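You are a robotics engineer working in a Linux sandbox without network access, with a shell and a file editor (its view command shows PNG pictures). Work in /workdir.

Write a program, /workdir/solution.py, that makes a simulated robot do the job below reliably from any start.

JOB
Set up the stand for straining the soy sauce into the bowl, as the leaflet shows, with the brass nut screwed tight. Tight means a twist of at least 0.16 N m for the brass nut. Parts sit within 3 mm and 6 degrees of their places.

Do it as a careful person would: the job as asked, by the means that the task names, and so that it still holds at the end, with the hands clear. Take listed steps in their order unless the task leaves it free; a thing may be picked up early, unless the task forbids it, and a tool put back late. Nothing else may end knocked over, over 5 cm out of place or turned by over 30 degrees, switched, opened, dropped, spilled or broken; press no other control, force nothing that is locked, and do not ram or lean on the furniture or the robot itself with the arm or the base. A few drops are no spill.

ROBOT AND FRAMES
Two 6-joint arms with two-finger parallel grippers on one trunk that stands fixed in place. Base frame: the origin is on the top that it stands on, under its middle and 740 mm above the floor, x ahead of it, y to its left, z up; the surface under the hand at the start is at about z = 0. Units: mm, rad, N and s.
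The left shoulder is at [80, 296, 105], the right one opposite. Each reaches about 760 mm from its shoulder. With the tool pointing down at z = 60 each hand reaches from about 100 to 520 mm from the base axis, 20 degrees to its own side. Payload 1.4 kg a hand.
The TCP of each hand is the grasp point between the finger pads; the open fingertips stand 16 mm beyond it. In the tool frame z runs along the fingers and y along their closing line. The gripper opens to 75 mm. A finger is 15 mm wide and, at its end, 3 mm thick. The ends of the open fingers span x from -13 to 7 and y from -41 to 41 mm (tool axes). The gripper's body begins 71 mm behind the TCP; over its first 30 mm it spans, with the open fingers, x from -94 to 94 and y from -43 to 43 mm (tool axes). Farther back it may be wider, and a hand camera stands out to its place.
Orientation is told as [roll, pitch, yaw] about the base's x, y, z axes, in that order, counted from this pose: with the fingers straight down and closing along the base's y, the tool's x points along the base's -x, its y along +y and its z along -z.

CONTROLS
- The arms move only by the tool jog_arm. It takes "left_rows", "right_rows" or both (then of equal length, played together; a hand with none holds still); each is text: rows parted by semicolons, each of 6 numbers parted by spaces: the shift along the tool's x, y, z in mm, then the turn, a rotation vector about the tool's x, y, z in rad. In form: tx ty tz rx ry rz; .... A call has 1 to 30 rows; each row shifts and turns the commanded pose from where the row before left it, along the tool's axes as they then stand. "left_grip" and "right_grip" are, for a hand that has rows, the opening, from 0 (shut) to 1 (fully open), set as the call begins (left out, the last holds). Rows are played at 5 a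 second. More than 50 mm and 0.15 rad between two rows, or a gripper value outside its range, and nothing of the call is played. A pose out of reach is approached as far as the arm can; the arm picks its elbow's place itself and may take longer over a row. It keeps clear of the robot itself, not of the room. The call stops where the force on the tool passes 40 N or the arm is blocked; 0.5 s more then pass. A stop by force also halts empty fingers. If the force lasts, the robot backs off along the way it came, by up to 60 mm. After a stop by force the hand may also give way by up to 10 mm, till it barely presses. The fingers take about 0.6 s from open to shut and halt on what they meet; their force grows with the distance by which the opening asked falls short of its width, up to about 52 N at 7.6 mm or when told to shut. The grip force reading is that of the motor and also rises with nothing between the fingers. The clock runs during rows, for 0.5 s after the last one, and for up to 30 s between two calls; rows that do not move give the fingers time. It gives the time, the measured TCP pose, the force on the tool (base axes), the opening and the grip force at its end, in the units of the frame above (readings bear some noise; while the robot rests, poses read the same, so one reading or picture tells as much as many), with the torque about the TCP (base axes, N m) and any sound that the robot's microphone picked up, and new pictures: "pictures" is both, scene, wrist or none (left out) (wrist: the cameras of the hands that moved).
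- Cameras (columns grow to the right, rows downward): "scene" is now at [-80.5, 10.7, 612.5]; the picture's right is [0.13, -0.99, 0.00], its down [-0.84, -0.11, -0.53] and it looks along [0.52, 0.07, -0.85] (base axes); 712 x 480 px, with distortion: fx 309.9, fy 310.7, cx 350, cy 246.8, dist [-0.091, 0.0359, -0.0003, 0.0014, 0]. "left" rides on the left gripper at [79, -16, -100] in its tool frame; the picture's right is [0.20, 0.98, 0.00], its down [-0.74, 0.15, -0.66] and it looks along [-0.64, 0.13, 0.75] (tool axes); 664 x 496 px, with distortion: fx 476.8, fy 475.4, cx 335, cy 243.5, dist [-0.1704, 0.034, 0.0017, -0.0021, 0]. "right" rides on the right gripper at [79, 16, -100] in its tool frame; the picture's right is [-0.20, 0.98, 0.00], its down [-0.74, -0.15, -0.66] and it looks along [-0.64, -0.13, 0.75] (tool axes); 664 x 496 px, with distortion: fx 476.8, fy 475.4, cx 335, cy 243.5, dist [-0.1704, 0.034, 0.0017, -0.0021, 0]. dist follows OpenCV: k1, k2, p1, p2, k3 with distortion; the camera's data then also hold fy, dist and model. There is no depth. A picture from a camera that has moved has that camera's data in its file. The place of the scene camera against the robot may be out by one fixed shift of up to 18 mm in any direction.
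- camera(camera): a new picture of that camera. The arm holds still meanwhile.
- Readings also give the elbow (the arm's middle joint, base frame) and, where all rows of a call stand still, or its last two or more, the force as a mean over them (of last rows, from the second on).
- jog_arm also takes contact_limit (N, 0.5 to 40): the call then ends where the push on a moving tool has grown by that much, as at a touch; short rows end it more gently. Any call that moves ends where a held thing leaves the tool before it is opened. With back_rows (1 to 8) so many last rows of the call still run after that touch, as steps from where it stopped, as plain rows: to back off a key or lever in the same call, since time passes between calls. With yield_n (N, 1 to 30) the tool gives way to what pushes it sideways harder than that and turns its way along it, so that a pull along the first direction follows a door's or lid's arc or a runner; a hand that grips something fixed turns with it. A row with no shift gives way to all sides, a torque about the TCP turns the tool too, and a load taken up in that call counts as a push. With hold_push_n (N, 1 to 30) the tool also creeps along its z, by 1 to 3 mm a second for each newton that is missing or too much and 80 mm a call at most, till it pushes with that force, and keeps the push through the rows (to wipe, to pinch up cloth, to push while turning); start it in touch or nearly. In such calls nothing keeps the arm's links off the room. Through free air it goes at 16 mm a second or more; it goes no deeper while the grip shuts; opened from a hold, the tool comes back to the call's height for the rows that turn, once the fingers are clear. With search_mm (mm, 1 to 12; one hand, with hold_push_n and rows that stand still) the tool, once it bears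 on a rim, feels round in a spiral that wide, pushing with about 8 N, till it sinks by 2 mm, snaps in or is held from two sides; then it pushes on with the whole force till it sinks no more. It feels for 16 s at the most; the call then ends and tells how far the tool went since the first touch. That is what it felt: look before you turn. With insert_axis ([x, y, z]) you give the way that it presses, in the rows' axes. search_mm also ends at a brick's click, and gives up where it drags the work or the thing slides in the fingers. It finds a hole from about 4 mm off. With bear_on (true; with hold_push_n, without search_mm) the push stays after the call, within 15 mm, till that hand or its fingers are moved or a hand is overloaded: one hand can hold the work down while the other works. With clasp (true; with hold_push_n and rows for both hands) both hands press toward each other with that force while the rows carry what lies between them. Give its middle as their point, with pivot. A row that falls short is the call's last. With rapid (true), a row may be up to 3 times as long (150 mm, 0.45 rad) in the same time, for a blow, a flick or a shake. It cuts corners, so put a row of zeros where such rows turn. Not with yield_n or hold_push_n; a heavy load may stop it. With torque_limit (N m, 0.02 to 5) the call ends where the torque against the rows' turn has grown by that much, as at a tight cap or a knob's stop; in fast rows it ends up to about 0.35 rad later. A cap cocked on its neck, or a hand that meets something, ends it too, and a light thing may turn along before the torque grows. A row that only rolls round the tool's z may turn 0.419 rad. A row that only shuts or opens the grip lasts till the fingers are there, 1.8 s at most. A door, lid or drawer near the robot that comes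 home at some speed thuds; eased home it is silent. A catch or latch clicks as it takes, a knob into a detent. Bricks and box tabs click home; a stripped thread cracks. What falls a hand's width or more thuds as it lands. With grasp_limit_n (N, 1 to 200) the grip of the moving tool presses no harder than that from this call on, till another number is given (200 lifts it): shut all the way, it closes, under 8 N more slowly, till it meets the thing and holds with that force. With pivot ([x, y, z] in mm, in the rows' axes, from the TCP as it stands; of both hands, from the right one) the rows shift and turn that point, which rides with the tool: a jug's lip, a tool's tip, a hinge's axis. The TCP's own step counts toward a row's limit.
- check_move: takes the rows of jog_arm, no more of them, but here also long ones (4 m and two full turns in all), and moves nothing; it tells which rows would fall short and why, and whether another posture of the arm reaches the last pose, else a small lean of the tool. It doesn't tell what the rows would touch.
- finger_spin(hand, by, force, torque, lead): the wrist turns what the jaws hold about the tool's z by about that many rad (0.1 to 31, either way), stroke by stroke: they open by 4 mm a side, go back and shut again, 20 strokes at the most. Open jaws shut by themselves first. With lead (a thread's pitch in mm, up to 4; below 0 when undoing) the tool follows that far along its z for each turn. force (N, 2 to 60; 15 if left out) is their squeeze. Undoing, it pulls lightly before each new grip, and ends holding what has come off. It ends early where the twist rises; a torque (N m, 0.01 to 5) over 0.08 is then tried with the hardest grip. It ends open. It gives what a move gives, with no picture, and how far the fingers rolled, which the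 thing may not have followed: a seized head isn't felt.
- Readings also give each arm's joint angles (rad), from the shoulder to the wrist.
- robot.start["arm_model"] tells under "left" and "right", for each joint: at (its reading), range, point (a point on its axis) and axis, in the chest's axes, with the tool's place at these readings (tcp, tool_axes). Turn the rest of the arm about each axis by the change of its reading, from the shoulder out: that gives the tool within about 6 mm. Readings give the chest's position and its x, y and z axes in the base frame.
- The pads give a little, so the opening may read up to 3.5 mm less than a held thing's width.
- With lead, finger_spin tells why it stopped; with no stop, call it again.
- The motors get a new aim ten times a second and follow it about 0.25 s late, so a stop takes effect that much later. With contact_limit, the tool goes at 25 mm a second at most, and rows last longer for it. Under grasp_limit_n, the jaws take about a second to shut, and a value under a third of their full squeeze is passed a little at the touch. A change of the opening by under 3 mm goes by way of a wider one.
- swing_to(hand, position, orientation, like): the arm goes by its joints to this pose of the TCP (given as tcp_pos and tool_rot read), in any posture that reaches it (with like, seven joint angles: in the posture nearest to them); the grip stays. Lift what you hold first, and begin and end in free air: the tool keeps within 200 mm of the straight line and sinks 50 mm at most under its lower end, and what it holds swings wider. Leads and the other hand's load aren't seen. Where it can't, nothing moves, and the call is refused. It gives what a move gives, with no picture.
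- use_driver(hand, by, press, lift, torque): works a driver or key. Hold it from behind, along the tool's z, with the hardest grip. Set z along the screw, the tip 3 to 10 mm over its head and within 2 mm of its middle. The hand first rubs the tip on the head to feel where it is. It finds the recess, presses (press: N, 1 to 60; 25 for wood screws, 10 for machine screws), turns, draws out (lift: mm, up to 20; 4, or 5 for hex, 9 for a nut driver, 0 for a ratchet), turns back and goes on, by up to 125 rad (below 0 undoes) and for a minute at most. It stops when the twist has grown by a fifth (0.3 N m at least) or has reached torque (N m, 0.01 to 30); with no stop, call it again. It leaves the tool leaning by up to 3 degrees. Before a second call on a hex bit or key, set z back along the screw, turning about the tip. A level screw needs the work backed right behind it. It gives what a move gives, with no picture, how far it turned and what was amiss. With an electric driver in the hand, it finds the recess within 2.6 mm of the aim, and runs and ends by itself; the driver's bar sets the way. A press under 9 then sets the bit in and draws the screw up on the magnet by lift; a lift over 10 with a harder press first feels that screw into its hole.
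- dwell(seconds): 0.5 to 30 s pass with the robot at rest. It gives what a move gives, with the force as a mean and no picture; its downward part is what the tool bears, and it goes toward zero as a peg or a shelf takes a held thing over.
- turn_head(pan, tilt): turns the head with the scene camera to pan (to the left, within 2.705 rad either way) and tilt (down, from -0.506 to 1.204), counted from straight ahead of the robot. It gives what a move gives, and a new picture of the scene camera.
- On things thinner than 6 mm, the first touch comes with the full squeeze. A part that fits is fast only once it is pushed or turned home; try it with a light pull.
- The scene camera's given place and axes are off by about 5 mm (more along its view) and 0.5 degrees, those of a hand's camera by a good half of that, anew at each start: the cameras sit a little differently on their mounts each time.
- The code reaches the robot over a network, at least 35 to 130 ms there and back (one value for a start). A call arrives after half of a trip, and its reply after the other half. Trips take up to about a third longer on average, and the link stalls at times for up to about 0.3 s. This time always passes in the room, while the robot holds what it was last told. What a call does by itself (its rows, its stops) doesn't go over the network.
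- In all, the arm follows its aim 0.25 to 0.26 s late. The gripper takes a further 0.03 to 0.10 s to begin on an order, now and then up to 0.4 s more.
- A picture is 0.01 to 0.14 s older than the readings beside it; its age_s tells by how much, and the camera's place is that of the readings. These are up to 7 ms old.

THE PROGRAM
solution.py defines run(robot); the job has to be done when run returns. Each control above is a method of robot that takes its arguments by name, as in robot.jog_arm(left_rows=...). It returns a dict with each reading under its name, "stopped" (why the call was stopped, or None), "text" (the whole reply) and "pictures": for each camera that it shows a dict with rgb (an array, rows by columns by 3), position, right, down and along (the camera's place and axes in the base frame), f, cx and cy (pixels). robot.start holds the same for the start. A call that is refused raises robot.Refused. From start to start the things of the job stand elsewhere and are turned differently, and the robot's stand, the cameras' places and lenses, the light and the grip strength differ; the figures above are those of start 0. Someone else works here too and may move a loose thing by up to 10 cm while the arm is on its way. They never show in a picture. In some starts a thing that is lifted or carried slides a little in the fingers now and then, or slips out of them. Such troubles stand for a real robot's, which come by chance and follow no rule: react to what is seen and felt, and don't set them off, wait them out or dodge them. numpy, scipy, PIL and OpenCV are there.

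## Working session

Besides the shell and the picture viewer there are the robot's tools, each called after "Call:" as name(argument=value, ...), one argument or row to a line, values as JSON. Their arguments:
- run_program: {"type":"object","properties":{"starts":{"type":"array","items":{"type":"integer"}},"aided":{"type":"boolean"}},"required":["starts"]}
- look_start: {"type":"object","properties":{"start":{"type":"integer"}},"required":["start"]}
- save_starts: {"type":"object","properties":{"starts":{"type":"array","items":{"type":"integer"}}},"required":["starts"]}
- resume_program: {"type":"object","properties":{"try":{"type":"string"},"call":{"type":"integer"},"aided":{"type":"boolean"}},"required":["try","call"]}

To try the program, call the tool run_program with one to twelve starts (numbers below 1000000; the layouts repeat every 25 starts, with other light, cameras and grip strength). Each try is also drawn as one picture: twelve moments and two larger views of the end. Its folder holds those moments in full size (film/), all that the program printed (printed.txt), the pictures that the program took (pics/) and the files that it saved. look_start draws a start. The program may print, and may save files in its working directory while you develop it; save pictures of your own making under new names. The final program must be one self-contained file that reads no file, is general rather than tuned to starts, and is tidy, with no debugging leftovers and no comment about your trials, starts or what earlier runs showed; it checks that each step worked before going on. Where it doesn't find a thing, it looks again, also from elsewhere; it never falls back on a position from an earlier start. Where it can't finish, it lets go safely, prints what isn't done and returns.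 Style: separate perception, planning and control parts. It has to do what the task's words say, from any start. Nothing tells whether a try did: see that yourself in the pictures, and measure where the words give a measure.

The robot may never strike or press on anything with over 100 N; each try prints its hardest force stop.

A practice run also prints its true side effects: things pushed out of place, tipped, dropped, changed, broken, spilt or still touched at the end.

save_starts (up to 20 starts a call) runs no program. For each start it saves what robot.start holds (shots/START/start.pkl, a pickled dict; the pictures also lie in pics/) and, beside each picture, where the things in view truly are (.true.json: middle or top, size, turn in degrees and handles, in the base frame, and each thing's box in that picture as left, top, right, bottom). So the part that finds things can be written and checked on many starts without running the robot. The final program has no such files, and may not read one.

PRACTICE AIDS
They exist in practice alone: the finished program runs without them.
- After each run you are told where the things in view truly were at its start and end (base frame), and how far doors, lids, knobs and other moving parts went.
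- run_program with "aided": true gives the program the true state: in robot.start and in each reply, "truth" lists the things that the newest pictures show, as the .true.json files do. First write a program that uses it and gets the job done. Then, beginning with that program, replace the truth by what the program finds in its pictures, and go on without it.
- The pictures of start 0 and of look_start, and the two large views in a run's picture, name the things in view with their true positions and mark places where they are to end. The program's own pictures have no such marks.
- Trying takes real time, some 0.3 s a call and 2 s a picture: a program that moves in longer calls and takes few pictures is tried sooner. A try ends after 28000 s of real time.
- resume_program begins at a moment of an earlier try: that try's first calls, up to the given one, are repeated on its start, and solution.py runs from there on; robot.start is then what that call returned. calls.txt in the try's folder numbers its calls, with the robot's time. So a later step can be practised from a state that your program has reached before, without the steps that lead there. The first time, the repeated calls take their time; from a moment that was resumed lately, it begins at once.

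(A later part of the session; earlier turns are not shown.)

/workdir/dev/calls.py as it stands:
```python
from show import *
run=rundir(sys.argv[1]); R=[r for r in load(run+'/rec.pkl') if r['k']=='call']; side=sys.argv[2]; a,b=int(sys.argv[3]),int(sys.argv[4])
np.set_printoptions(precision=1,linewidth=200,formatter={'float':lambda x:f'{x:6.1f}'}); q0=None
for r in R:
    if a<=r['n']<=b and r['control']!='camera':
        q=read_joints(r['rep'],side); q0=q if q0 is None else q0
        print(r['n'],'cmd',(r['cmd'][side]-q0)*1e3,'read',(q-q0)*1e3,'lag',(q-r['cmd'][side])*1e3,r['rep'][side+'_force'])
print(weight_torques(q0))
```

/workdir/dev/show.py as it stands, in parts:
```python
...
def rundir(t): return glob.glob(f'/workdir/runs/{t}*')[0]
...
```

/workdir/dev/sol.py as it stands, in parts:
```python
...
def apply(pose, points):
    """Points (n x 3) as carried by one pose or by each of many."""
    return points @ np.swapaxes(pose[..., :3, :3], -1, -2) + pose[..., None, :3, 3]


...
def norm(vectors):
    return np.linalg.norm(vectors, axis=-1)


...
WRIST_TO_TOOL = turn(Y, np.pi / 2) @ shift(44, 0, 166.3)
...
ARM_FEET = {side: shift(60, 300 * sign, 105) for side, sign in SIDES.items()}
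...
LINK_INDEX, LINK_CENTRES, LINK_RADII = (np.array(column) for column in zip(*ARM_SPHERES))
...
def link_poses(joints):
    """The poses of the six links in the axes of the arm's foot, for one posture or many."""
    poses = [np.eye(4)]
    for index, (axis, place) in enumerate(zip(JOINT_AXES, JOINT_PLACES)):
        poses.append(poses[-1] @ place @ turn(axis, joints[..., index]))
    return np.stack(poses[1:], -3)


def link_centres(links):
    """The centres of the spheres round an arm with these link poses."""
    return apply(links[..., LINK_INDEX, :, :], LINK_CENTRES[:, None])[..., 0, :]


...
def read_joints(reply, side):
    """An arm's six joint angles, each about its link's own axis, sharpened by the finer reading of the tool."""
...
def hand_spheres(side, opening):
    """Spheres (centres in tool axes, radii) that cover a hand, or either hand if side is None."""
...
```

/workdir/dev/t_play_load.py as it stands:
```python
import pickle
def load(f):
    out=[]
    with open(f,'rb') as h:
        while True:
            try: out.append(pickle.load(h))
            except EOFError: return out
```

```bash
cd /workdir; awk '/===== gauze/,0' runs/017_start8/log.txt | cut -c1-230 | head -120
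```

```text
[421 817s] ===== gauze disc
[422 826s] travel left 2 [0.0, -0.6, 1.45, 0.7, 0.0, 0.0] short [ 2.9 -4.1 -1.3  4.7 -2.6 -5.1]
[423 828s] opening right 31.6 -> 31.1 0.1
[424 834s] travel right 3 [-0.12, -0.38, 2.35, 0.6, 0.05, -0.11] short [ 14.6   9.7  52.4 -82.4 -11.8 -10. ]
[425 834s] SLIP post
[425 834s] SLIP bowl
[425 834s]   reg (425, 'right') [ 0.9 -0.2  0.3 -0.9  1.6 -5.5] 0.9s base:0.66 blue bo:0.91 bowl:0.86 gauze d:0.85 
[426 838s] glide right [ 20.5  -0.7 -38.8] err [-9.1  0.4  2.7  2.8 23.8 -8.1] F [-0.6, -1.5, 2.4] 31.1
[429 841s] trim 3 err [-2.3  0.3  0.4] [ 4.1  9.8 -5.4] bias [ 29.   21.6  44.8 -85.3 -15.8 -14.9] f [0.86, 1.28, 1.0, 1.91, 1.51, 1.16]
[430 841s]   reg (430, 'right') [ 0.1  0.4  0.   1.7 -2.6 -0.1] 0.6s base:0.81 blue bo:0.92 gauze d:0.76 
[431 843s] glide right [ 12.4  -0.3 -17.8] err [-1.2 -0.8  3.1 -0.6 -3.7 -4.3] F [0.3, -1.3, 3.2] 31.1
[433 845s] trim 2 err [-0.3  0.5  0.5] [-2.1 -5.3  6.2] bias [ 29.8  30.9  45.7 -89.8 -16.  -16.4] f [0.88, 1.32, 1.02, 1.93, 1.5, 1.18]
[434 845s]   reg (434, 'right') [-0.   0.1 -0.2 -0.4 -2.3  1.1] 0.8s base:0.89 blue bo:0.92 gauze d:0.85 
[434 845s] trim 0 err [-0.5  0.2  0.6] [-1.9 -5.6  3.6] bias [ 29.8  30.9  45.7 -89.8 -16.  -16.4] f [0.88, 1.32, 1.02, 1.93, 1.5, 1.18]
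[435 848s] opening right 0.0 -> 12.8 24.3
[436 850s] glide right [ 0.  0. 30.] err [-2.4  0.2 -1.1 -0.  23.6  1.5] F [0.9, -1.5, -4.2] 12.8
[437 850s]   reg (437, 'right') [ 0.1 -0.5  0.2  1.3  0.9  2.7] 0.8s base:0.84 blue bo:0.85 gauze d:0.79  held [ 0.   0.1 -0.9 -2.2  3.  -9.3]
[437 850s] hold gauze disc True tcp [-3.4 -0.1 27.7] z [0.51, -0.0, -0.86] | off [  23.7 -153.5  -73.2] [42.8 33.5] yaw 9
[438 855s] travel right 3 [0.4, -0.32, 1.96, 0.89, 0.09, -0.13] short [ 14.  -45.3  33.6  33.3 -17.7   1.9]
[439 855s] SLIP lower arm
[439 855s]   reg (439, 'right') [-0.2  0.9  0.3 -3.2 -0.5 -1.4] 1.3s base:0.82 green b:0.82 post:0.91 gauze d:0.74 nut:0.78 lower a:0.87 upper a:0.89 funnel:0.79  held [  0.1   0.1  -1.2  -4.3   4.9 -13.4]
[439 855s] hold gauze disc True tcp [-3.2 -0.1 27.5] z [0.51, -0.0, -0.86] | off [17.5  3.9 32.8] [-16.  -31.3] yaw 524
[440 858s] opening left 75.0 -> 74.8 0.1
[441 863s] travel left 3 [-1.42, 0.3, 2.32, -0.91, 0.85, -1.57] short [ -2.6   2.7   1.2 -11.4   4.2   8.9]
[441 863s] aim left [ 320.1 -181.7  127.9] dir [0.98, 0.16, -0.11] range 219
[442 863s] SLIP funnel
[442 863s]   reg (442, 'left') [ 0.1  0.4 -0.9  4.4  2.1 -0.2] 1.8s base:0.83 bowl:0.80 gauze d:0.81 lower a:0.79 funnel:0.70  held [  0.2   0.1  -1.   -4.3   9.1 -13.4]
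[442 863s] hold gauze disc True tcp [-3.1 -0.1 27.7] z [0.51, -0.0, -0.86] | off [19.5  4.2 35.1] [-36.4 -37.1] yaw 497
[443 871s] travel left 3 [-0.69, 0.26, 2.14, -0.5, -0.89, -1.26] short [ 6.7 -0.5 -3.2  0.6 -0.3  2.4]
[443 871s] aim left [ 320.1 -181.7  127.9] dir [0.61, -0.75, -0.26] range 220
[444 871s]   reg (444, 'left') [-0.2 -0.7 -0.8  4.2  0.3 -0.4] 1.2s base:0.90 blue bo:0.86 post:0.79 bowl:0.90 gauze d:0.84 lower a:0.70 funnel:0.76  held [  0.3   0.   -0.9  -5.8  11.6 -12.4]
[444 871s] hold gauze disc True tcp [-3.2 -0.1 27.8] z [0.51, -0.01, -0.86] | off [19.5  5.  35.9] [-35.9 -32.6] yaw 491
[444 871s] LINEUP (0, 0)
[445 875s] glide right [-17.8  -9.7 -15.1] err [ 5.   1.1  3.9  7.6  1.7 -0.4] F [2.8, 2.3, 1.5] 12.8
[449 879s] trim 4 err [ 0.3 -0.4  1.4] [0.9 8.4 0.5] bias [ 40.6  -1.4  85.3 -89.5 -28.2 -13.5] f [0.78, 1.57, 0.99, 1.32, 1.32, 1.22]
[450 879s]   reg (450, 'right') [ 0.2  0.1  0.9 -0.9  1.6  0.2] 2.1s base:0.80 green b:0.79 gauze d:0.79 nut:0.90 lower a:0.73 upper a:0.85 funnel:0.62  held [  0.1   0.1  -1.3  -5.3  10.2 -13.2]
[451 879s]   reg (451, 'left') [-0.   0.3  0.1  0.3  0.1  0.2] 1.0s base:0.89 blue bo:0.83 post:0.80 bowl:0.89 gauze d:0.83 lower a:0.68 funnel:0.75  held [  0.2   0.1  -1.2  -5.2  10.4 -13. ]
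[451 879s] hold gauze disc True tcp [-3.1 -0.1 27.5] z [0.51, -0.0, -0.86] | off [ 1.  -4.1 22.3] [ 5.7 -7.7] yaw 566
[455 887s] trim 4 err [-1.8  0.2 -1.3] [10.7  8.9 -0.1] bias [ 45.   -2.   83.8 -88.  -34.4 -12.9] f [0.88, 1.57, 0.99, 1.16, 1.33, 1.22]
[456 887s] SLIP funnel
[456 887s]   reg (456, 'right') [-0.3  0.3 -0.  -0.1 -1.  -0.3] 1.4s base:0.80 green b:0.82 gauze d:0.79 nut:0.85 lower a:0.72 upper a:0.83 funnel:0.65  held [  0.1   0.1  -1.3  -6.6  11.  -15.7]
[457 887s] SLIP funnel
[457 887s]   reg (457, 'left') [ 0.1  0.1  0.1  0.3 -0.1  0.3] 1.2s base:0.86 blue bo:0.82 post:0.85 bowl:0.88 gauze d:0.81 lower a:0.68 funnel:0.74  held [  0.1   0.1  -1.3  -6.9  11.5 -16. ]
[457 887s] hold gauze disc True tcp [-3.2 -0.1 27.4] z [0.51, -0.01, -0.86] | off [-1.9 -4.3 17.2] [  5.8 -12.6] yaw 531
[459 892s] trim 2 err [0.1 0.3 0.7] [ 3.  -1.2  7.4] bias [ 45.   -7.3  85.4 -88.  -35.  -11. ] f [0.88, 1.45, 0.95, 1.16, 1.33, 1.19]
[460 894s] glide right [ -0.   -0.2 -10.1] err [  0.    0.9   6.3   8.5 -21.3  -2.1] F [2.8, -1.0, 4.9] 12.8
[461 894s]   reg (461, 'right') [-0.4  1.1  0.4  1.7 -0.7  1.1] 1.5s base:0.76 green b:0.75 post:0.84 gauze d:0.77 nut:0.87 lower a:0.67 upper a:0.82 funnel:0.66  held [  0.1   0.1  -1.3  -6.6  10.4 -16.1]
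[462 894s]   reg (462, 'left') [-0.3  0.2 -0.   0.  -0.4 -0.3] 1.0s base:0.88 blue bo:0.82 post:0.88 bowl:0.90 gauze d:0.79 lower a:0.69 funnel:0.70  held [  0.1   0.1  -1.1  -6.4  10.7 -16. ]
[462 894s] hold gauze disc True tcp [-3.2 -0.1 27.5] z [0.51, -0.01, -0.86] | off [ 1.7 -3.3 15.9] [-17.5  -6.1] yaw 567
[464 903s] WIGGLE 0.8 [ -2.9   0.4  -5.2 -13.7  28.2   5.2]
[465 903s] SLIP funnel
[465 903s]   reg (465, 'right') [ 0.6  0.3  0.1  0.9 -2.1 -1.3] 1.4s base:0.79 green b:0.74 bowl:0.55 gauze d:0.86 nut:0.83 lower a:0.64 upper a:0.86 funnel:0.70  held [  0.1   0.1  -1.3  -5.8   9.5 -15.4]
[466 903s] SLIP funnel
[466 903s]   reg (466, 'left') [ 0.3  0.  -0.   0.4 -0.2  0.2] 1.4s base:0.89 blue bo:0.83 post:0.86 bowl:0.89 gauze d:0.80 lower a:0.71 funnel:0.70  held [  0.1   0.1  -1.2  -6.    8.2 -15.4]
[466 903s] hold gauze disc True tcp [-3.2 -0.1 27.5] z [0.51, -0.01, -0.86] | off [-1.  -0.7 10.8] [-1.7 15.9] yaw 614
[468 912s] WIGGLE 2.5 [ -1.3  -2.7  -8.2   3.1  24.3 -38.7]
[469 912s] SLIP lower arm
[469 912s] SLIP gauze disc
[469 912s] SLIP funnel
[469 912s]   reg (469, 'right') [-0.3  0.1  0.2 -1.2 -1.9  0.2] 1.4s base:0.80 green b:0.76 bowl:0.62 gauze d:0.62 nut:0.81 lower a:0.59 upper a:0.84 funnel:0.56  held [  2.6   0.1  -3.2 -13.7 -23.  -24.4]
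[470 912s] SLIP post
[470 912s]   reg (470, 'left') [-0.   0.   0.   0.1 -0.   0.1] 1.6s base:0.86 blue bo:0.83 post:0.87 bowl:0.90 gauze d:0.39 lower a:0.75 funnel:0.72  held [  2.6   0.1  -3.2 -13.7 -23.  -24.4]
[470 912s] RELOCATE gauze disc False [-0.  0.  0.  0.  0.  0.]
[470 912s] hold gauze disc True tcp [-0.  -0.2 26.9] z [0.48, -0.01, -0.87] | off [-3.3 -0.6  2.5] [-2.8 -3. ] yaw 607
[471 918s] glide right [ 3.3 -3.3 -3.7] err [-0.5  3.9  2.3 14.5 -5.6  3.1] F [-0.7, -1.1, 4.9] 12.8
[472 918s] SLIP lower arm
[472 918s] SLIP funnel
[472 918s] SLIP gauze disc
[472 918s]   reg (472, 'right') [ 0.7  0.5  0.2 -0.2  3.1  1.7] 1.1s base:0.80 green b:0.77 bowl:0.60 gauze d:0.79 nut:0.85 lower a:0.55 upper a:0.87 funnel:0.56  held [  0.3   0.1  -1.7 -12.   12.6 -27.6]
[473 918s] SLIP funnel
[473 918s]   reg (473, 'left') [-0.   0.1  0.  -0.1  0.3 -0.2] 1.2s base:0.85 blue bo:0.79 post:0.82 bowl:0.89 gauze d:0.58 lower a:0.69 funnel:0.74  held [ -0.2   0.1  -1.   -9.3  12.1 -23.8]
[473 918s] RELOCATE gauze disc False [0. 0. 0. 0. 0. 0.]
[473 918s] hold gauze disc True tcp [-3.5 -0.1 27.5] z [0.52, -0.01, -0.86] | off [ 0.6 -0.7  1.9] [29.9 -1.3] yaw 638
[475 928s] WIGGLE 2.5 [ -3.1  -1.   -1.1  -4.1 -29.4 -72.6]
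[476 928s] SLIP funnel
[476 928s]   reg (476, 'right') [ 0.4  0.4  0.3  0.3 -1.9 -0.7] 2.0s base:1.00 green b:0.80 blue bo:0.94 bowl:0.56 gauze d:0.70 nut:0.84 lower a:0.47 upper a:0.83 funnel:0.62  held [ -0.1   0.1  -1.1  -8.3  13.  -22.4]
[477 928s]   reg (477, 'left') [-0.   0.1  0.1  0.2 -0.5 -0.1] 1.1s base:0.86 blue bo:0.84 post:0.84 bowl:0.91 gauze d:0.56 lower a:0.72 funnel:0.71  held [ -0.1   0.1  -1.1  -8.2  12.8 -21.9]
[477 928s] RELOCATE gauze disc False [-0.  0.  0.  0.  0.  0.]
[477 928s] hold gauze disc True tcp [-3.4 -0.1 27.5] z [0.52, -0.01, -0.86] | off [-0.4 -1.1  1.3] [-5.7  0.8] yaw 614
[479 935s] opening right 31.6 -> 31.9 0.0
[480 936s] glide right [-23.  -13.1  42.4] err [  1.9  -8.4  20.6  28.2  17.6 -37.3] F [-0.1, 1.3, -3.6] 31.9
[481 936s] SLIP lower arm
[481 936s]   reg (481, 'right') [ 0.1  0.  -0.3  1.2  4.4 -1.6] 1.6s base:0.74 green b:0.80 blue bo:0.83 post:0.82 gauze d:0.21 nut:0.82 lower a:0.80 funnel:0.59 
[482 936s] SLIP funnel
[482 936s]   reg (482, 'left') [-0.   0.   0.1  0.1 -0.1  0.5] 1.5s base:0.83 blue bo:0.83 post:0.80 bowl:0.89 gauze d:0.31 lower a:0.69 funnel:0.57 
[484 948s] travel right 3 [-0.46, -0.04, 2.27, 1.25, 1.11, 1.65] short [  8.3  38.9  16.6 -72.9   3.5   2.8]
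[484 948s] aim right [ 320.  -183.5  113.5] dir [-0.31, 0.58, -0.75] range 207
[485 948s] SLIP bowl
[485 948s]   reg (485, 'right') [-0.3 -0.9  0.7 -2.3  0.8 -2.3] 2.1s base:0.69 green b:0.89 post:0.67 bowl:0.71 spacer:0.83 gauze d:0.22 nut:0.84 lower a:0.80 upper a:0.87 funnel:0.65 
[486 954s] travel left 2 [-0.56, 0.85, 1.03, 1.09, -1.35, -1.53] short [ 3.5 -8.2  6.6  6.9 -1.8  2.3]
[486 954s] aim left [ 320.1 -184.   113.3] dir [-0.29, -0.51, -0.81] range 246
[487 954s]   reg (487, 'left') [-0.2 -1.2 -0.4 -0.1  1.8  2.2] 1.9s base:0.67 blue bo:0.82 post:0.69 bowl:0.76 spacer:0.86 gauze d:0.33 lower a:0.86 cup:0.45 funnel:0.63 
[487 954s] note gauze disc [ 319.4 -184.7  121.6] tilt 0.02
[487 954s] SETBACK it lies 1.8 mm and 0 degrees off its seat
[488 961s] travel right 2 [-0.38, -0.55, 2.24, 1.15, 0.9, 0.59] short [ 13.7 -21.   52.1 -40.2  -1.8 -11.4]
[488 961s] aim right [ 319.4 -184.7  121.6] dir [0.7, 0.02, -0.71] range 242
[489 961s]   reg (489, 'right') [ 0.3  0.2  0.4 -0.9 -2.2  0.1] 1.2s base:0.79 green b:0.88 blue bo:0.80 post:0.83 bowl:0.70 lower a:0.79 funnel:0.58 
[489 961s] confirm gauze disc 0.10 False
[489 961s] note gauze disc [ 396.9 -140.3   39.7] tilt 2.17
[490 969s] travel left 2 [-0.41, 0.74, 1.12, 1.23, -1.07, -0.22] short [  0.8  -5.2  11.9 -14.2   6.8  -8.2]
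[490 969s] aim left [ 396.9 -140.3   39.7] dir [0.36, -0.75, -0.56] range 295
[491 969s] SLIP funnel
[491 969s]   reg (491, 'left') [-0.5  0.1  0.4  0.4  2.4  4.7] 1.2s base:0.65 blue bo:0.81 post:0.85 bowl:0.91 nut:0.84 lower a:0.81 upper a:0.88 funnel:0.65 
[491 969s] confirm gauze disc 0.35 False
[491 969s] note gauze disc [ 328.7 -557.8    9.5] tilt 2.08
[492 983s] travel right 2 [-0.26, 0.58, 1.47, 1.4, -0.74, -1.74] short [ -6.   -4.8 -33.    2.2  -5.1   3.1]
[492 983s] aim right [ 328.7 -557.8    9.5] dir [-0.35, 0.08, -0.93] range 223
[493 983s]   reg (493, 'right') [-0.  -1.8 -0.2 -2.8 -1.5  2. ] 0.3s blue bo:0.95 basket:0.72 cup:0.41 
[493 983s] confirm gauze disc 0.16 False
[493 983s] SEEK gauze disc True
[494 990s] travel left 2 [0.0, -0.6, 1.45, 0.7, 0.0, 0.0] short [  4.5  -3.6   1.5  16.9 -11.5  -2. ]
[496 998s] travel right 2 [0.0, -0.6, 1.45, 0.7, 0.0, 0.0] short [ 84.4 -76.9 129.7  -9.6 -56.9 -35.2]
[499 1003s] note gauze disc [215.9  -2.2  19.3] tilt 2.03
[500 1012s] travel left 2 [-0.56, -0.49, 2.67, 0.28, -0.71, -1.18] short [-11.2  -1.6  -6.4   2.9   3.8  -1.8]
[500 1012s] aim left [215.9  -2.2  19.3] dir [0.61, -0.38, -0.7] range 234
[501 1012s]   reg (501, 'left') [-0.4  1.2 -0.8 -0.2  1.8 -0.7] 1.1s base:0.68 green b:0.75 bowl:0.84 spacer:0.90 nut:0.59 lower a:0.88 upper a:0.78 funnel:0.68 
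[501 1012s] note gauze disc [213.3  -8.8  18.2] tilt 2.19
[501 1012s]   reg (501, 'left') [-0.1 -0.2 -0.  -0.2  0.1 -0.2] 0.1s gauze d:0.66 
[501 1012s] confirm gauze disc 0.82 True
[501 1012s] SETBACK no way was found to hold it
```

View /workdir/runs/017_start8/film.png

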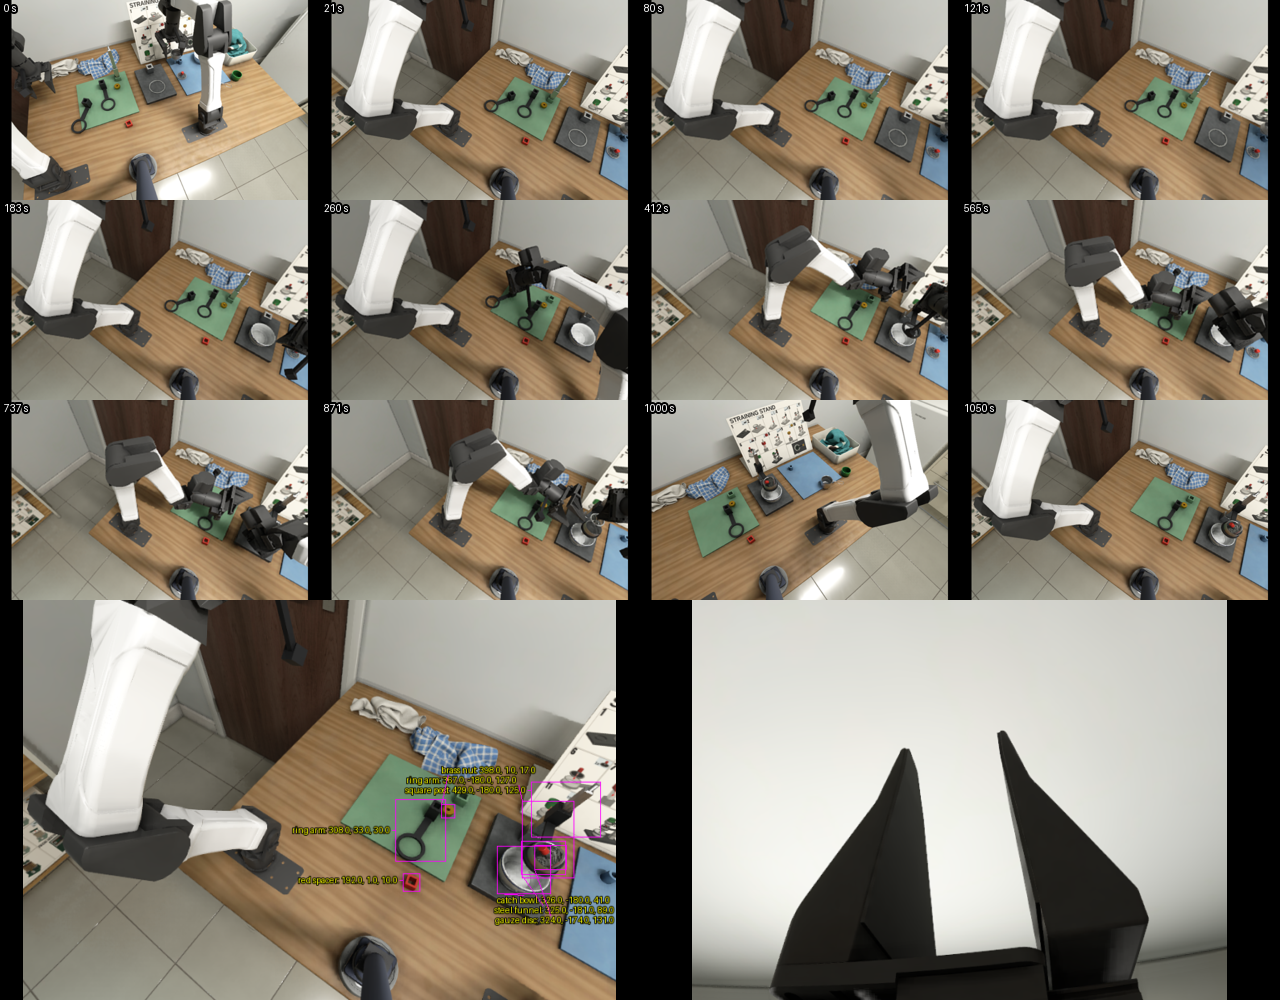

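```bash
cd /workdir; grep -n -E "=====|travel right|trim|STOPP|SETB|WIGG|LINEUP" runs/017_start8/log.txt | grep -v "trim 0" | cut -c1-200 | awk '/===== funnel/,/===== gauze/' | head -70
```

```text
360:[212 416s] ===== funnel
363:[215 432s] travel right 4 [-0.6, 0.4, 1.7, 1.14, 0.79, 1.4] short [-2.8 -5.8  1.5 -3.   3.7 10.1]
369:[220 438s] trim 1 err [0.2 0.8 0.2] [-0.6  2.6 -4.7] bias [ 0.5 -3.5 -2.7 -0.1 -7.   4.9] f [1.01, 1.03, 0.9, 1.11, 1.49, 1.12]
376:[227 461s] travel right 3 [1.0, -0.18, 2.0, 1.21, -0.77, -1.64] short [-3.5  5.5  1.9  2.3  3.6 -6.6]
388:[234 478s] LINEUP (0, 0)
394:[241 489s] trim 4 err [ 0.5  0.  -1. ] [-5.1 -3.5 -5. ] bias [-5.5 -0.3 -3.8  2.9  0.2 -6.3] f [1.03, 1.01, 0.88, 1.11, 1.53, 1.2]
408:[251 506s] WIGGLE 2.5 [ -1.6  -3.3  -9.   -1.7  45.2 -31.1]
416:[258 518s] WIGGLE 2.5 [  3.9  -7.2  51.9  66.8  22.  -88.8]
421:[262 528s] WIGGLE 4.5 [ 3.3 -1.  42.  46.9  9.9  4.5]
426:[266 536s] WIGGLE 7.0 [-3.3 -1.  23.2  1.7 27.  35.7]
435:[273 551s] WIGGLE 4.5 [ -3.2  -1.6  26.4  31.8  69.4 -24.1]
442:[277 559s] WIGGLE 7.0 [-4.6 -4.6 15.7  9.9 33.2 -6.2]
446:[279 559s] LINEUP (0, 0)
448:[284 568s] trim 4 err [-0.5 -0.9  6.5] [ 2.4 -0.5  4.3] bias [ 23.2 -14.6  82.5 -88.9 -30.1 -29.4] f [1.22, 1.11, 1.36, 1.49, 1.62, 1.33]
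453:[291 576s] trim 4 err [-0.7  0.1 -0.3] [ -5.9  -1.4 -11.3] bias [ 21.7  -6.9  85.6 -94.4 -32.4 -35. ] f [1.21, 1.31, 1.38, 1.51, 1.61, 1.12]
459:[297 584s] trim 4 err [-0.5 -1.   0.3] [-0.2  5.2 -1.6] bias [  20.2   -7.6   85.6 -104.6  -29.5  -39.7] f [1.28, 1.35, 1.38, 1.53, 1.63, 1.18]
464:[302 594s] WIGGLE 0.8 [-1.3 -0.8 -0.7 11.9  8.6 -2.3]
470:[306 604s] WIGGLE 2.5 [-1.9 -1.  -7.   3.  30.3  1.7]
478:[313 617s] WIGGLE 2.5 [-4.6  1.4 -6.9 14.  39.6  4.4]
487:[320 631s] WIGGLE 2.5 [-0.6  0.3  1.6 26.7 16.8 25.3]
491:[324 641s] WIGGLE 4.5 [-1.8  2.8  0.8  7.1  7.9  0.6]
496:[328 650s] WIGGLE 7.0 [  0.7  -2.1   1.4  13.5  -1.  -20. ]
506:[335 664s] WIGGLE 4.5 [-0.2 -1.7  3.3 36.8  9.4 44.5]
511:[339 674s] WIGGLE 7.0 [ 0.1 -0.1  0.2 13.9 20.6 -1.9]
515:[341 674s] LINEUP (1.5, 0)
517:[344 682s] trim 2 err [0.7 0.6 0.2] [-1.4 -5.4 -1.9] bias [  30.3   -3.3   94.3 -103.1  -29.5  -25.5] f [1.06, 1.4, 1.03, 1.36, 1.63, 1.34]
522:[350 690s] trim 4 err [ 0.   0.1 -0.1] [-10.7  -1.5   5.3] bias [  29.2   -0.6   94.3 -108.2  -31.8  -20.6] f [1.04, 1.41, 1.03, 1.2, 1.64, 1.22]
543:[363 712s] WIGGLE 2.5 [-0.4  1.4  0.1 44.7 19.4 16.6]
548:[367 721s] WIGGLE 4.5 [-0.5  0.4  1.2  4.   0.5 -9.4]
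552:[371 730s] WIGGLE 7.0 [-0.1  1.2 -0.8  1.5  7.   2.5]
562:[378 745s] WIGGLE 4.5 [-0.7  1.3 -0.6 13.5 -1.9 24.8]
566:[382 754s] WIGGLE 7.0 [-0.2  1.3  0.2 10.7 -1.1 -1.2]
571:[384 754s] LINEUP (-1.5, 0)
573:[387 762s] trim 2 err [0.  1.  0.3] [ 0.7  1.7 -0.5] bias [ 32.8  -0.2  93.3 -99.8 -34.5 -15.7] f [0.9, 1.41, 1.06, 1.3, 1.65, 1.27]
578:[391 767s] trim 2 err [ 0.4 -0.4 -0.4] [-5.3 -2.  -0.9] bias [  32.5    0.8   91.6 -100.1  -33.9  -14.3] f [0.9, 1.42, 1.0, 1.31, 1.65, 1.27]
582:[395 771s] trim 2 err [-0.4 -0.4  0. ] [-2.7 -0.2  4.2] bias [  32.5    6.7   91.6 -101.   -34.6   -8.2] f [0.9, 1.21, 1.0, 1.29, 1.6, 1.11]
596:[406 792s] WIGGLE 2.5 [-0.4  0.7 -0.9 27.6 12.6  8.6]
601:[410 801s] WIGGLE 4.5 [-0.1 -0.1  0.8 10.5 14.6 -2.7]
605:[414 810s] WIGGLE 7.0 [-0.6  1.2 -0.2  8.1 -2.8  2.9]
618:[421 817s] ===== gauze disc
```

```bash
cd /workdir; sed -n 394,447p runs/017_start8/log.txt | grep -v "  reg" | cut -c1-200; cd dev; python3 calls.py 017_start8 right 247 279; python3 - <<'EOF'
from show import *
R=[r for r in load(rundir('017_start8')+'/rec.pkl') if r['k']=='call']
for r in R:
    if r['n'] in (255,258,262): print(r['n'],r['rep']['text'][:900]); print(r['args'])
EOF
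```

```text
[241 489s] trim 4 err [ 0.5  0.  -1. ] [-5.1 -3.5 -5. ] bias [-5.5 -0.3 -3.8  2.9  0.2 -6.3] f [1.03, 1.01, 0.88, 1.11, 1.53, 1.2]
[243 489s] hold funnel True tcp [-1.3 -2.5 74.6] z [0.34, 0.62, -0.71] | off [ 0.2  0.4 62.2] [-4.9  3. ] yaw -1577
[243 489s] trim 0 err [ 0.2  0.4 -0.3] [-2.8 -4.9 -6.1] bias [-5.5 -0.3 -3.8  2.9  0.2 -6.3] f [1.03, 1.01, 0.88, 1.11, 1.53, 1.2]
[244 493s] glide right [  0.   -0.5 -11.1] err [ 0.2 -0.6  1.   0.2  0.7  3.2] F [0.3, 5.1, 2.4] 57.5
[246 493s] RELOCATE funnel False [0. 0. 0. 0. 0. 0.]
[246 493s] hold funnel True tcp [-1.3 -2.5 74.5] z [0.34, 0.62, -0.71] | off [-0.  -0.3 51.8] [ 1.4 -2.3] yaw -1570
[247 498s] glide right [  0.3   0.4 -26.8] err [ 0.7  0.   3.   4.5 -2.4 -1.8] F [-0.5, -0.8, 2.2] 57.5
[249 498s] hold funnel True tcp [-1.4 -2.5 74.6] z [0.34, 0.62, -0.71] | off [ 1.1  0.3 27.9] [-6.9 -2.9] yaw -1573
[251 506s] WIGGLE 2.5 [ -1.6  -3.3  -9.   -1.7  45.2 -31.1]
[253 506s] hold funnel True tcp [-1.4 -2.4 74.3] z [0.34, 0.62, -0.71] | off [-2.2 -2.  18.9] [38.  -4.6] yaw -1603
[254 509s] glide right [  1.5   2.1 -19.9] err [ -0.7  -3.2  20.6   6.3  33.7 -40.4] F [-0.5, -3.7, -2.1] 57.5
[256 509s] hold funnel True tcp [-1.4 -2.4 74.3] z [0.34, 0.62, -0.71] | off [-1.9 -2.1 19.2] [36.8 -7. ] yaw -1608
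[258 518s] WIGGLE 2.5 [  3.9  -7.2  51.9  66.8  22.  -88.8]
[260 518s] SLIP funnel
[260 518s] hold funnel True tcp [-1.1 -1.9 74.3] z [0.32, 0.63, -0.71] | off [-0.3 -8.6 71.6] [ 73.  -43.1] yaw -1698
[262 528s] WIGGLE 4.5 [ 3.3 -1.  42.  46.9  9.9  4.5]
[264 528s] SLIP funnel
[264 528s] hold funnel True tcp [-0.6 -1.4 77.2] z [0.31, 0.64, -0.7] | off [  1.2  -7.6 111.7] [ 99.  -84.5] yaw -1705
[266 536s] WIGGLE 7.0 [-3.3 -1.  23.2  1.7 27.  35.7]
[267 536s] SLIP funnel
[268 536s] hold funnel True tcp [-1.3 -2.5 74.9] z [0.33, 0.62, -0.71] | off [ -1.2  -8.2 136.7] [ 103.4 -101.6] yaw -1667
[269 542s] glide right [   0.5   10.6 -137.8] err [  0.5  -3.8  22.   25.7  28.7 -43.4] F [0.6, -0.5, 2.5] 57.5
[271 542s] hold funnel True tcp [-1.3 -2.5 74.6] z [0.33, 0.62, -0.71] | off [ 1.2 -2.8 21.2] [ 21.8 -32. ] yaw -1620
[273 551s] WIGGLE 4.5 [ -3.2  -1.6  26.4  31.8  69.4 -24.1]
[274 551s] SLIP bowl
[275 551s] SLIP funnel
[275 551s] SLIP bowl
[275 551s] hold funnel True tcp [-0.8 -1.4 74.2] z [0.31, 0.63, -0.71] | off [-6.2 -3.2 48.6] [108.3 -48. ] yaw -1650
[277 559s] WIGGLE 7.0 [-4.6 -4.6 15.7  9.9 33.2 -6.2]
[279 559s] hold funnel True tcp [-1.2 -2.3 74.2] z [0.32, 0.63, -0.71] | off [-10.3  -6.5  64.1] [128.6 -69.2] yaw -1661
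[279 559s] LINEUP (0, 0)
[280 564s] glide right [7.1 7.9 0.9] err [  2.6  -5.8  21.2  28.3  25.1 -53.7] F [1.9, 3.6, 2.0] 57.5
247 cmd [   1.9   14.6   15.9  -18.8  -32.3    8.5] read [   0.0    0.0    0.0    0.0    0.0    0.0] lag [  -1.9  -14.6  -15.9   18.8   32.3   -8.5] [-0.5, -0.8, 2.2]
250 cmd [   1.1  -11.5   20.2   -7.5   51.2  -22.4] read [ -15.5   25.1   -9.8   24.7   41.9   21.2] lag [ -16.6   36.7  -30.0   32.3   -9.3   43.7] [-1.7, -4.7, -2.1]
251 cmd [ -24.0   23.2  -18.6   25.9   29.7   15.2] read [ -17.7   26.9  -10.1   24.4   36.9   23.6] lag [   6.2    3.6    8.5   -1.6    7.1    8.3] [-2.3, -3.7, -2.4]
254 cmd [  -1.6   41.6   99.0 -129.6  -29.6  -26.9] read [ -17.7   29.2  -11.6   24.7   32.8   28.2] lag [ -16.1  -12.4 -110.6  154.2   62.4   55.1] [-0.5, -3.7, -2.1]
257 cmd [  -4.1   -4.1   51.8  -48.1   45.9  -26.6] read [ -35.2   20.5 -101.5  132.0   70.4   51.4] lag [ -31.1   24.6 -153.3  180.1   24.5   78.0] [2.6, 3.5, 1.0]
258 cmd [ -43.4   18.5 -110.2  133.3   59.7   45.2] read [ -67.2   22.0 -243.2  253.0   87.5   77.5] lag [ -23.8    3.4 -133.0  119.7   27.8   32.3] [-1.4, -3.5, -2.9]
261 cmd [ -25.4  -50.4 -106.2  128.8   83.0  -40.5] read [ -54.1   -2.5 -274.7  296.6  110.4   28.1] lag [ -28.7   48.0 -168.5  167.8   27.4   68.6] [0.7, 4.9, 2.0]
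262 cmd [ -62.3   -4.3 -283.5  297.7  100.3   21.8] read [ -94.1   15.4 -424.3  386.1  124.8   37.5] lag [ -31.8   19.7 -140.8   88.4   24.5   15.7] [-1.5, -2.4, -1.8]
265 cmd [ -25.7  -52.7 -250.2  277.7  110.8  -58.1] read [ -60.0    2.9 -422.5  428.9  137.8    0.4] lag [ -34.3   55.6 -172.3  151.3   27.0   58.5] [0.0, 4.1, 1.7]
266 cmd [ -68.2    1.0 -431.2  429.9  128.0   -5.9] read [ -95.1   16.6 -535.1  486.5  150.4   -6.7] lag [ -26.9   15.6 -103.9   56.7   22.3   -0.7] [-0.9, -3.2, -2.5]
269 cmd [  -7.3   23.7  113.2 -157.6  -26.3  -48.0] read [ -25.3    1.1    2.6   -5.9   40.4    7.7] lag [ -18.1  -22.6 -110.6  151.6   66.7   55.7] [0.6, -0.5, 2.5]
272 cmd [ -14.8  -16.7   64.0  -44.3   81.6  -45.3] read [ -27.4   -7.6  -42.2   85.2  102.0    7.2] lag [ -12.5    9.1 -106.2  129.5   20.4   52.5] [0.4, 4.8, 1.9]
273 cmd [ -35.5  -10.0  -50.9   86.4   91.6    1.1] read [ -50.8   -7.6 -139.9  158.4  116.1   12.2] lag [ -15.3    2.4  -88.9   72.0   24.5   11.2] [-0.8, -0.7, -2.2]
276 cmd [ -25.1  -47.2    2.3   34.0  114.5  -65.6] read [ -38.2  -24.7 -111.8  162.3  136.4   -6.8] lag [ -13.1   22.5 -114.1  128.3   22.0   58.8] [1.1, 5.2, 1.4]
277 cmd [ -46.3  -26.4 -120.6  163.5  126.4  -12.8] read [ -59.6  -22.9 -208.3  253.0  149.1    9.3] lag [ -13.2    3.5  -87.6   89.5   22.6   22.2] [-3.2, -4.3, -3.3]
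[   0.0    3.8    5.1    0.4    0.5    0.0]
255 taken
{'camera': 'right'}
258 t: 518.3
left_tcp_pos: [346.4, -33.5, 176.2]
left_tool_rot: [1.492, 0.239, -2.862]
left_force: [-0.6, 1.3, 2.1]
left_moment: [0.04, 0.16, 0.0]
left_gripper_width: 74.8
left_gripper_force: 0.1
left_joint angles: [0.759, 0.019, 0.0, 2.609, -0.969, 1.058, -1.854]
left_elbow: [78.2, 284.0, 372.8]
right_tcp_pos: [320.6, -180.9, 199.2]
right_tool_rot: [-0.117, 0.698, 2.434]
right_force: [-1.4, -3.5, -2.9]
right_moment: [-0.02, -0.09, 0.03]
right_gripper_width: 57.5
right_gripper_force: 24.4
right_joint angles: [0.944, -0.143, 0.0, 1.936, 1.262, 2.272, -1.567]
right_elbow: [50.0, -313.2, 366.2]
right joints allow a turn about the tool's z of: [3.84, -0.349]
chest position: [0.1, 0.1, 105.2]
chest axes: [[1.0, 0.0, 0.0], [0.0, 1.0, 0.0], [0.0, 0.0, 1.0]]
head pan, tilt: [0.599, 0.998]
{'right_rows': '28.23809 2.50944 -18.38819 -0.05669 -0.01363 0.07247'}
262 t: 527.7
left_tcp_pos: [346.5, -33.3, 175.8]
left_tool_rot: [1.491, 0.239, -2.864]
left_force: [-0.6, 1.5, 2.3]
left_moment: [0.06, 0.11, 0.01]
left_gripper_width: 74.8
left_gripper_force: 0.1
left_joint angles: [0.759, 0.019, 0.0, 2.609, -0.969, 1.058, -1.855]
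left_elbow: [78.2, 284.0, 372.8]
right_tcp_pos: [323.5, -181.8, 242.0]
right_tool_rot: [-0.152, 0.661, 2.421]
right_force: [-1.5, -2.4, -1.8]
right_moment: [0.02, -0.04, 0.01]
right_gripper_width: 57.5
right_gripper_force: 24.9
right_joint angles: [0.916, -0.15, 0.0, 1.754, 1.395, 2.236, -1.607]
right_elbow: [48.9, -317.5, 367.0]
right joints allow a turn about the tool's z of: [3.84, -0.349]
chest position: [0.1, 0.1, 105.2]
chest axes: [[1.0, 0.0, 0.0], [0.0, 1.0, 0.0], [0.0, 0.0, 1.0]]
head pan, tilt: [0.599, 0.998]
{'right_rows': '26.43623 1.23623 -19.38092 -0.05119 -0.01688 0.06611'}
```

```bash
cd /workdir/dev; python3 - <<'EOF'
from show import *
import collections,re
for run in ('017_start8','017_start0','017_start2','017_start6'):
    R=[r for r in load(rundir(run)+'/rec.pkl') if r['k']=='call']
    for r in R:
        extra=[l for l in r['rep']['text'].split('\n') if not re.match(r'(t:|left_|right_|chest|head pan|taken|(left|right) joints allow)',l)]
        if extra: print(run,r['n'],r['control'],extra)
print(R[-1]['rep'].keys())
EOF
sed -n 376,388p ../runs/017_start8/log.txt | cut -c1-200; python3 show.py 017_start8 255 256 raw
```

```text
017_start8 250 jog_arm ['right hand out of reach, approached as far as the arm can: row 8 (row 8: the arm would meet the other arm; short by 6.0 mm and 0.0 rad)']
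017_start8 251 jog_arm ['right hand out of reach, approached as far as the arm can: row 1 (row 1: the arm would meet the other arm; short by 8.0 mm and 0.052 rad)']
017_start8 254 jog_arm ['right hand out of reach, approached as far as the arm can: row 1 (row 1: the arm would meet the other arm; short by 4.0 mm and 0.035 rad)']
017_start8 266 jog_arm ['right hand out of reach, approached as far as the arm can: row 1 (row 1: joint 4 at its end (1 is at the shoulder); short by 9.0 mm and 0.017 rad)']
dict_keys(['stopped', 'text', 't', 'left_tcp_pos', 'left_tool_rot', 'left_force', 'left_moment', 'left_gripper_width', 'left_gripper_force', 'left_joint angles', 'left_elbow', 'right_tcp_pos', 'right_tool_rot', 'right_force', 'right_moment', 'right_gripper_width', 'right_gripper_force', 'right_joint angles', 'right_elbow', "right joints allow a turn about the tool's z of", 'chest position', 'chest axes', 'head pan, tilt'])
[227 461s] travel right 3 [1.0, -0.18, 2.0, 1.21, -0.77, -1.64] short [-3.5  5.5  1.9  2.3  3.6 -6.6]
[228 461s]   reg (228, 'right') [-0.3  0.3 -0.2  1.7 -0.3 -1.1] 1.0s base:0.93 green b:0.86 blue bo:0.98 post:0.82 bowl:0.82 gauze d:0.93 nut:0.85 lower a:0.86 funnel:0.65  held [  0.9  -0.   -0.3 -12
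[228 461s] hold funnel True tcp [-1.3 -2.3 74.3] z [0.34, 0.62, -0.71] | off [ 0.5  1.  76.6] [ -4.1 -16.1] yaw -1569
[229 463s] opening left 75.0 -> 74.8 0.1
[230 469s] travel left 2 [-0.52, 0.3, 2.07, -0.45, -1.33, -1.1] short [-2.  -0.8  0.9 -1.4  1.9  5.3]
[230 469s] aim left [ 319.9 -182.   161.3] dir [0.41, -0.91, -0.11] range 274
[231 469s]   reg (231, 'left') [ 0.4  0.9 -0.3  2.6 -0.2  1. ] 1.1s base:0.72 blue bo:0.64 post:0.65 bowl:0.88 gauze d:0.66 basket:0.88 lower a:0.77 cup:0.67 funnel:0.78  held [  0.7  -0.1   0.1 -13.3
[231 469s] hold funnel True tcp [-1.3 -2.4 74.7] z [0.34, 0.62, -0.71] | off [ 0.9  1.1 75.6] [  3.  -13.7] yaw -1567
[233 478s] travel left 3 [-0.76, 0.02, 2.6, -0.97, -0.52, 1.85] short [ 0.4  4.3  2.1 -5.8  0.7 -1.2]
[233 478s] aim left [ 319.9 -182.   161.3] dir [-0.41, -0.91, -0.1] range 275
[234 478s]   reg (234, 'left') [-1.1  0.5 -0.5  1.   0.4 -2.6] 1.9s base:0.76 blue bo:0.72 bowl:0.87 gauze d:0.68 basket:0.82 lower a:0.85 cup:0.51 funnel:0.73  held [  0.7  -0.1   0.1 -13.3  -4.   -8
[234 478s] hold funnel True tcp [-1.4 -2.5 74.6] z [0.34, 0.62, -0.71] | off [ 1.3  1.4 75.3] [ 2.9 -9.8] yaw -1564
[234 478s] LINEUP (0, 0)
```

View /workdir/view/m1.png

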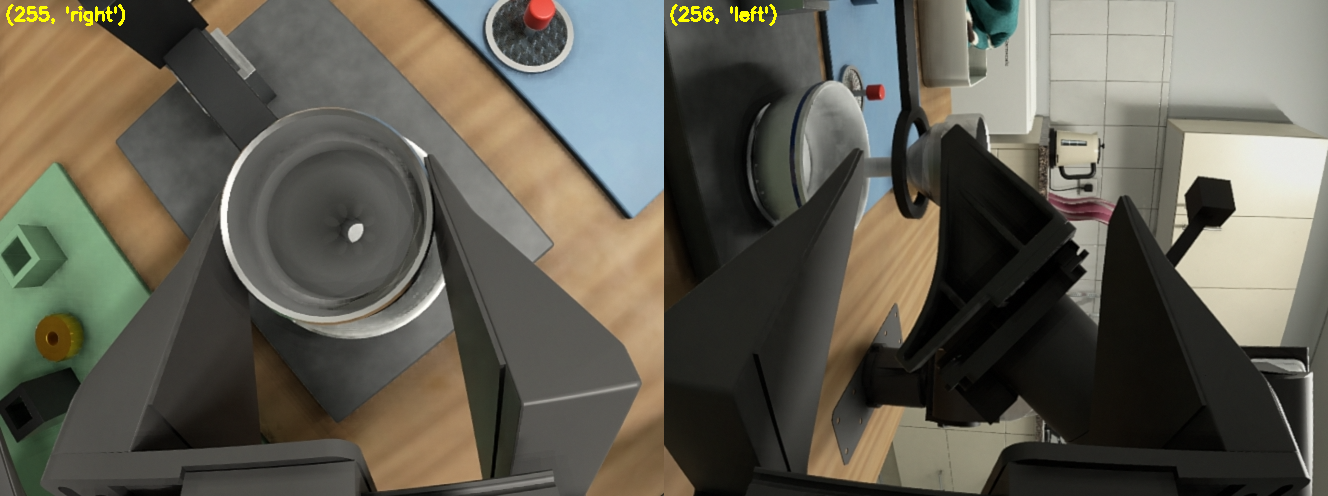

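```bash
cd /workdir/dev; python3 - <<'EOF'
from show import *
def gap(ql,qr,ol,orr):
    S=[]
    for side,q,o in (('left',ql,ol),('right',qr,orr)):
        L=ARM_FEET[side]@link_poses(q); c,r=hand_spheres(side,round(o))
        S.append((np.vstack([link_centres(L),apply(L[5]@WRIST_TO_TOOL,c)]),np.r_[LINK_RADII,r]))
    d=norm(S[0][0][:,None]-S[1][0])-S[0][1][:,None]-S[1][1]; i,j=np.unravel_index(d.argmin(),d.shape)
    f=lambda side,i,o: f'link{LINK_INDEX[i]} {LINK_CENTRES[i]}' if i<len(LINK_RADII) else f'hand {hand_spheres(side,round(o))[0][i-len(LINK_RADII)]}'
    return d.min(),f('left',i,ol),f('right',j,orr)
for run in ('017_start8','017_start0','017_start2','017_start6'):
    R=[r for r in load(rundir(run)+'/rec.pkl') if r['k']=='call' and 'left_joint angles' in r['rep']]
    G=[(r['n'],*gap(read_joints(r['rep'],'left'),read_joints(r['rep'],'right'),r['rep']['left_gripper_width'],r['rep']['right_gripper_width'])) for r in R]
    if run=='017_start8':
        for g in G:
            if 244<=g[0]<=258: print(g)
    print(run,sorted(G,key=lambda g:g[1])[:3])
EOF
```

```text
(244, np.float64(25.975382839292365), 'hand [-95.19  62.79 -54.  ]', 'link3 [74  0 48]')
(247, np.float64(10.320514920906184), 'hand [-95.19  62.79 -54.  ]', 'link3 [74  0 48]')
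(250, np.float64(6.460798085560079), 'hand [-95.19  62.79 -54.  ]', 'link3 [74  0 48]')
(251, np.float64(6.266132964810929), 'hand [-95.19  62.79 -54.  ]', 'link3 [74  0 48]')
(254, np.float64(5.794645507129182), 'hand [-95.19  62.79 -54.  ]', 'link3 [74  0 48]')
(257, np.float64(19.864303157238567), 'hand [-95.19  62.79 -54.  ]', 'link3 [74  0 48]')
(258, np.float64(47.81003274641024), 'hand [-60.36  47.95 -38.  ]', 'hand [-88. -44. -70.]')
017_start8 [(254, np.float64(5.794645507129182), 'hand [-95.19  62.79 -54.  ]', 'link3 [74  0 48]'), (251, np.float64(6.266132964810929), 'hand [-95.19  62.79 -54.  ]', 'link3 [74  0 48]'), (250, np.float64(6.460798085560079), 'hand [-95.19  62.79 -54.  ]', 'link3 [74  0 48]')]
017_start0 [(59, np.float64(21.690705298093334), 'hand [-95.19  27.29 -54.  ]', 'hand [  6.4 -37.7  16. ]'), (204, np.float64(24.0651909577475), 'hand [ -2.8 -39.9  16. ]', 'hand [  7.7  53.5 -62. ]'), (182, np.float64(25.809245130147346), 'link3 [74  0 48]', 'hand [-17.58 -42.82   1.  ]')]
017_start2 [(100, np.float64(13.457417562532704), 'hand [  81.  -17. -101.]', 'hand [ 6.4 39.9 16. ]'), (192, np.float64(19.201405040104234), 'link3 [74  0 48]', 'hand [-12.07 -41.77   7.  ]'), (193, np.float64(19.328697843982766), 'link3 [74  0 48]', 'hand [-12.07 -41.77   7.  ]')]
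017_start6 [(254, np.float64(15.772178927321608), 'hand [ -2.8 -39.9  16. ]', 'hand [-35.2  52.5 -70. ]'), (332, np.float64(18.94871295800779), 'hand [  6.4 -39.9  16. ]', 'hand [-58.67  36.   -75.  ]'), (339, np.float64(20.168581022055562), 'hand [ -2.8 -37.7  16. ]', 'hand [-88.  36. -75.]')]
```

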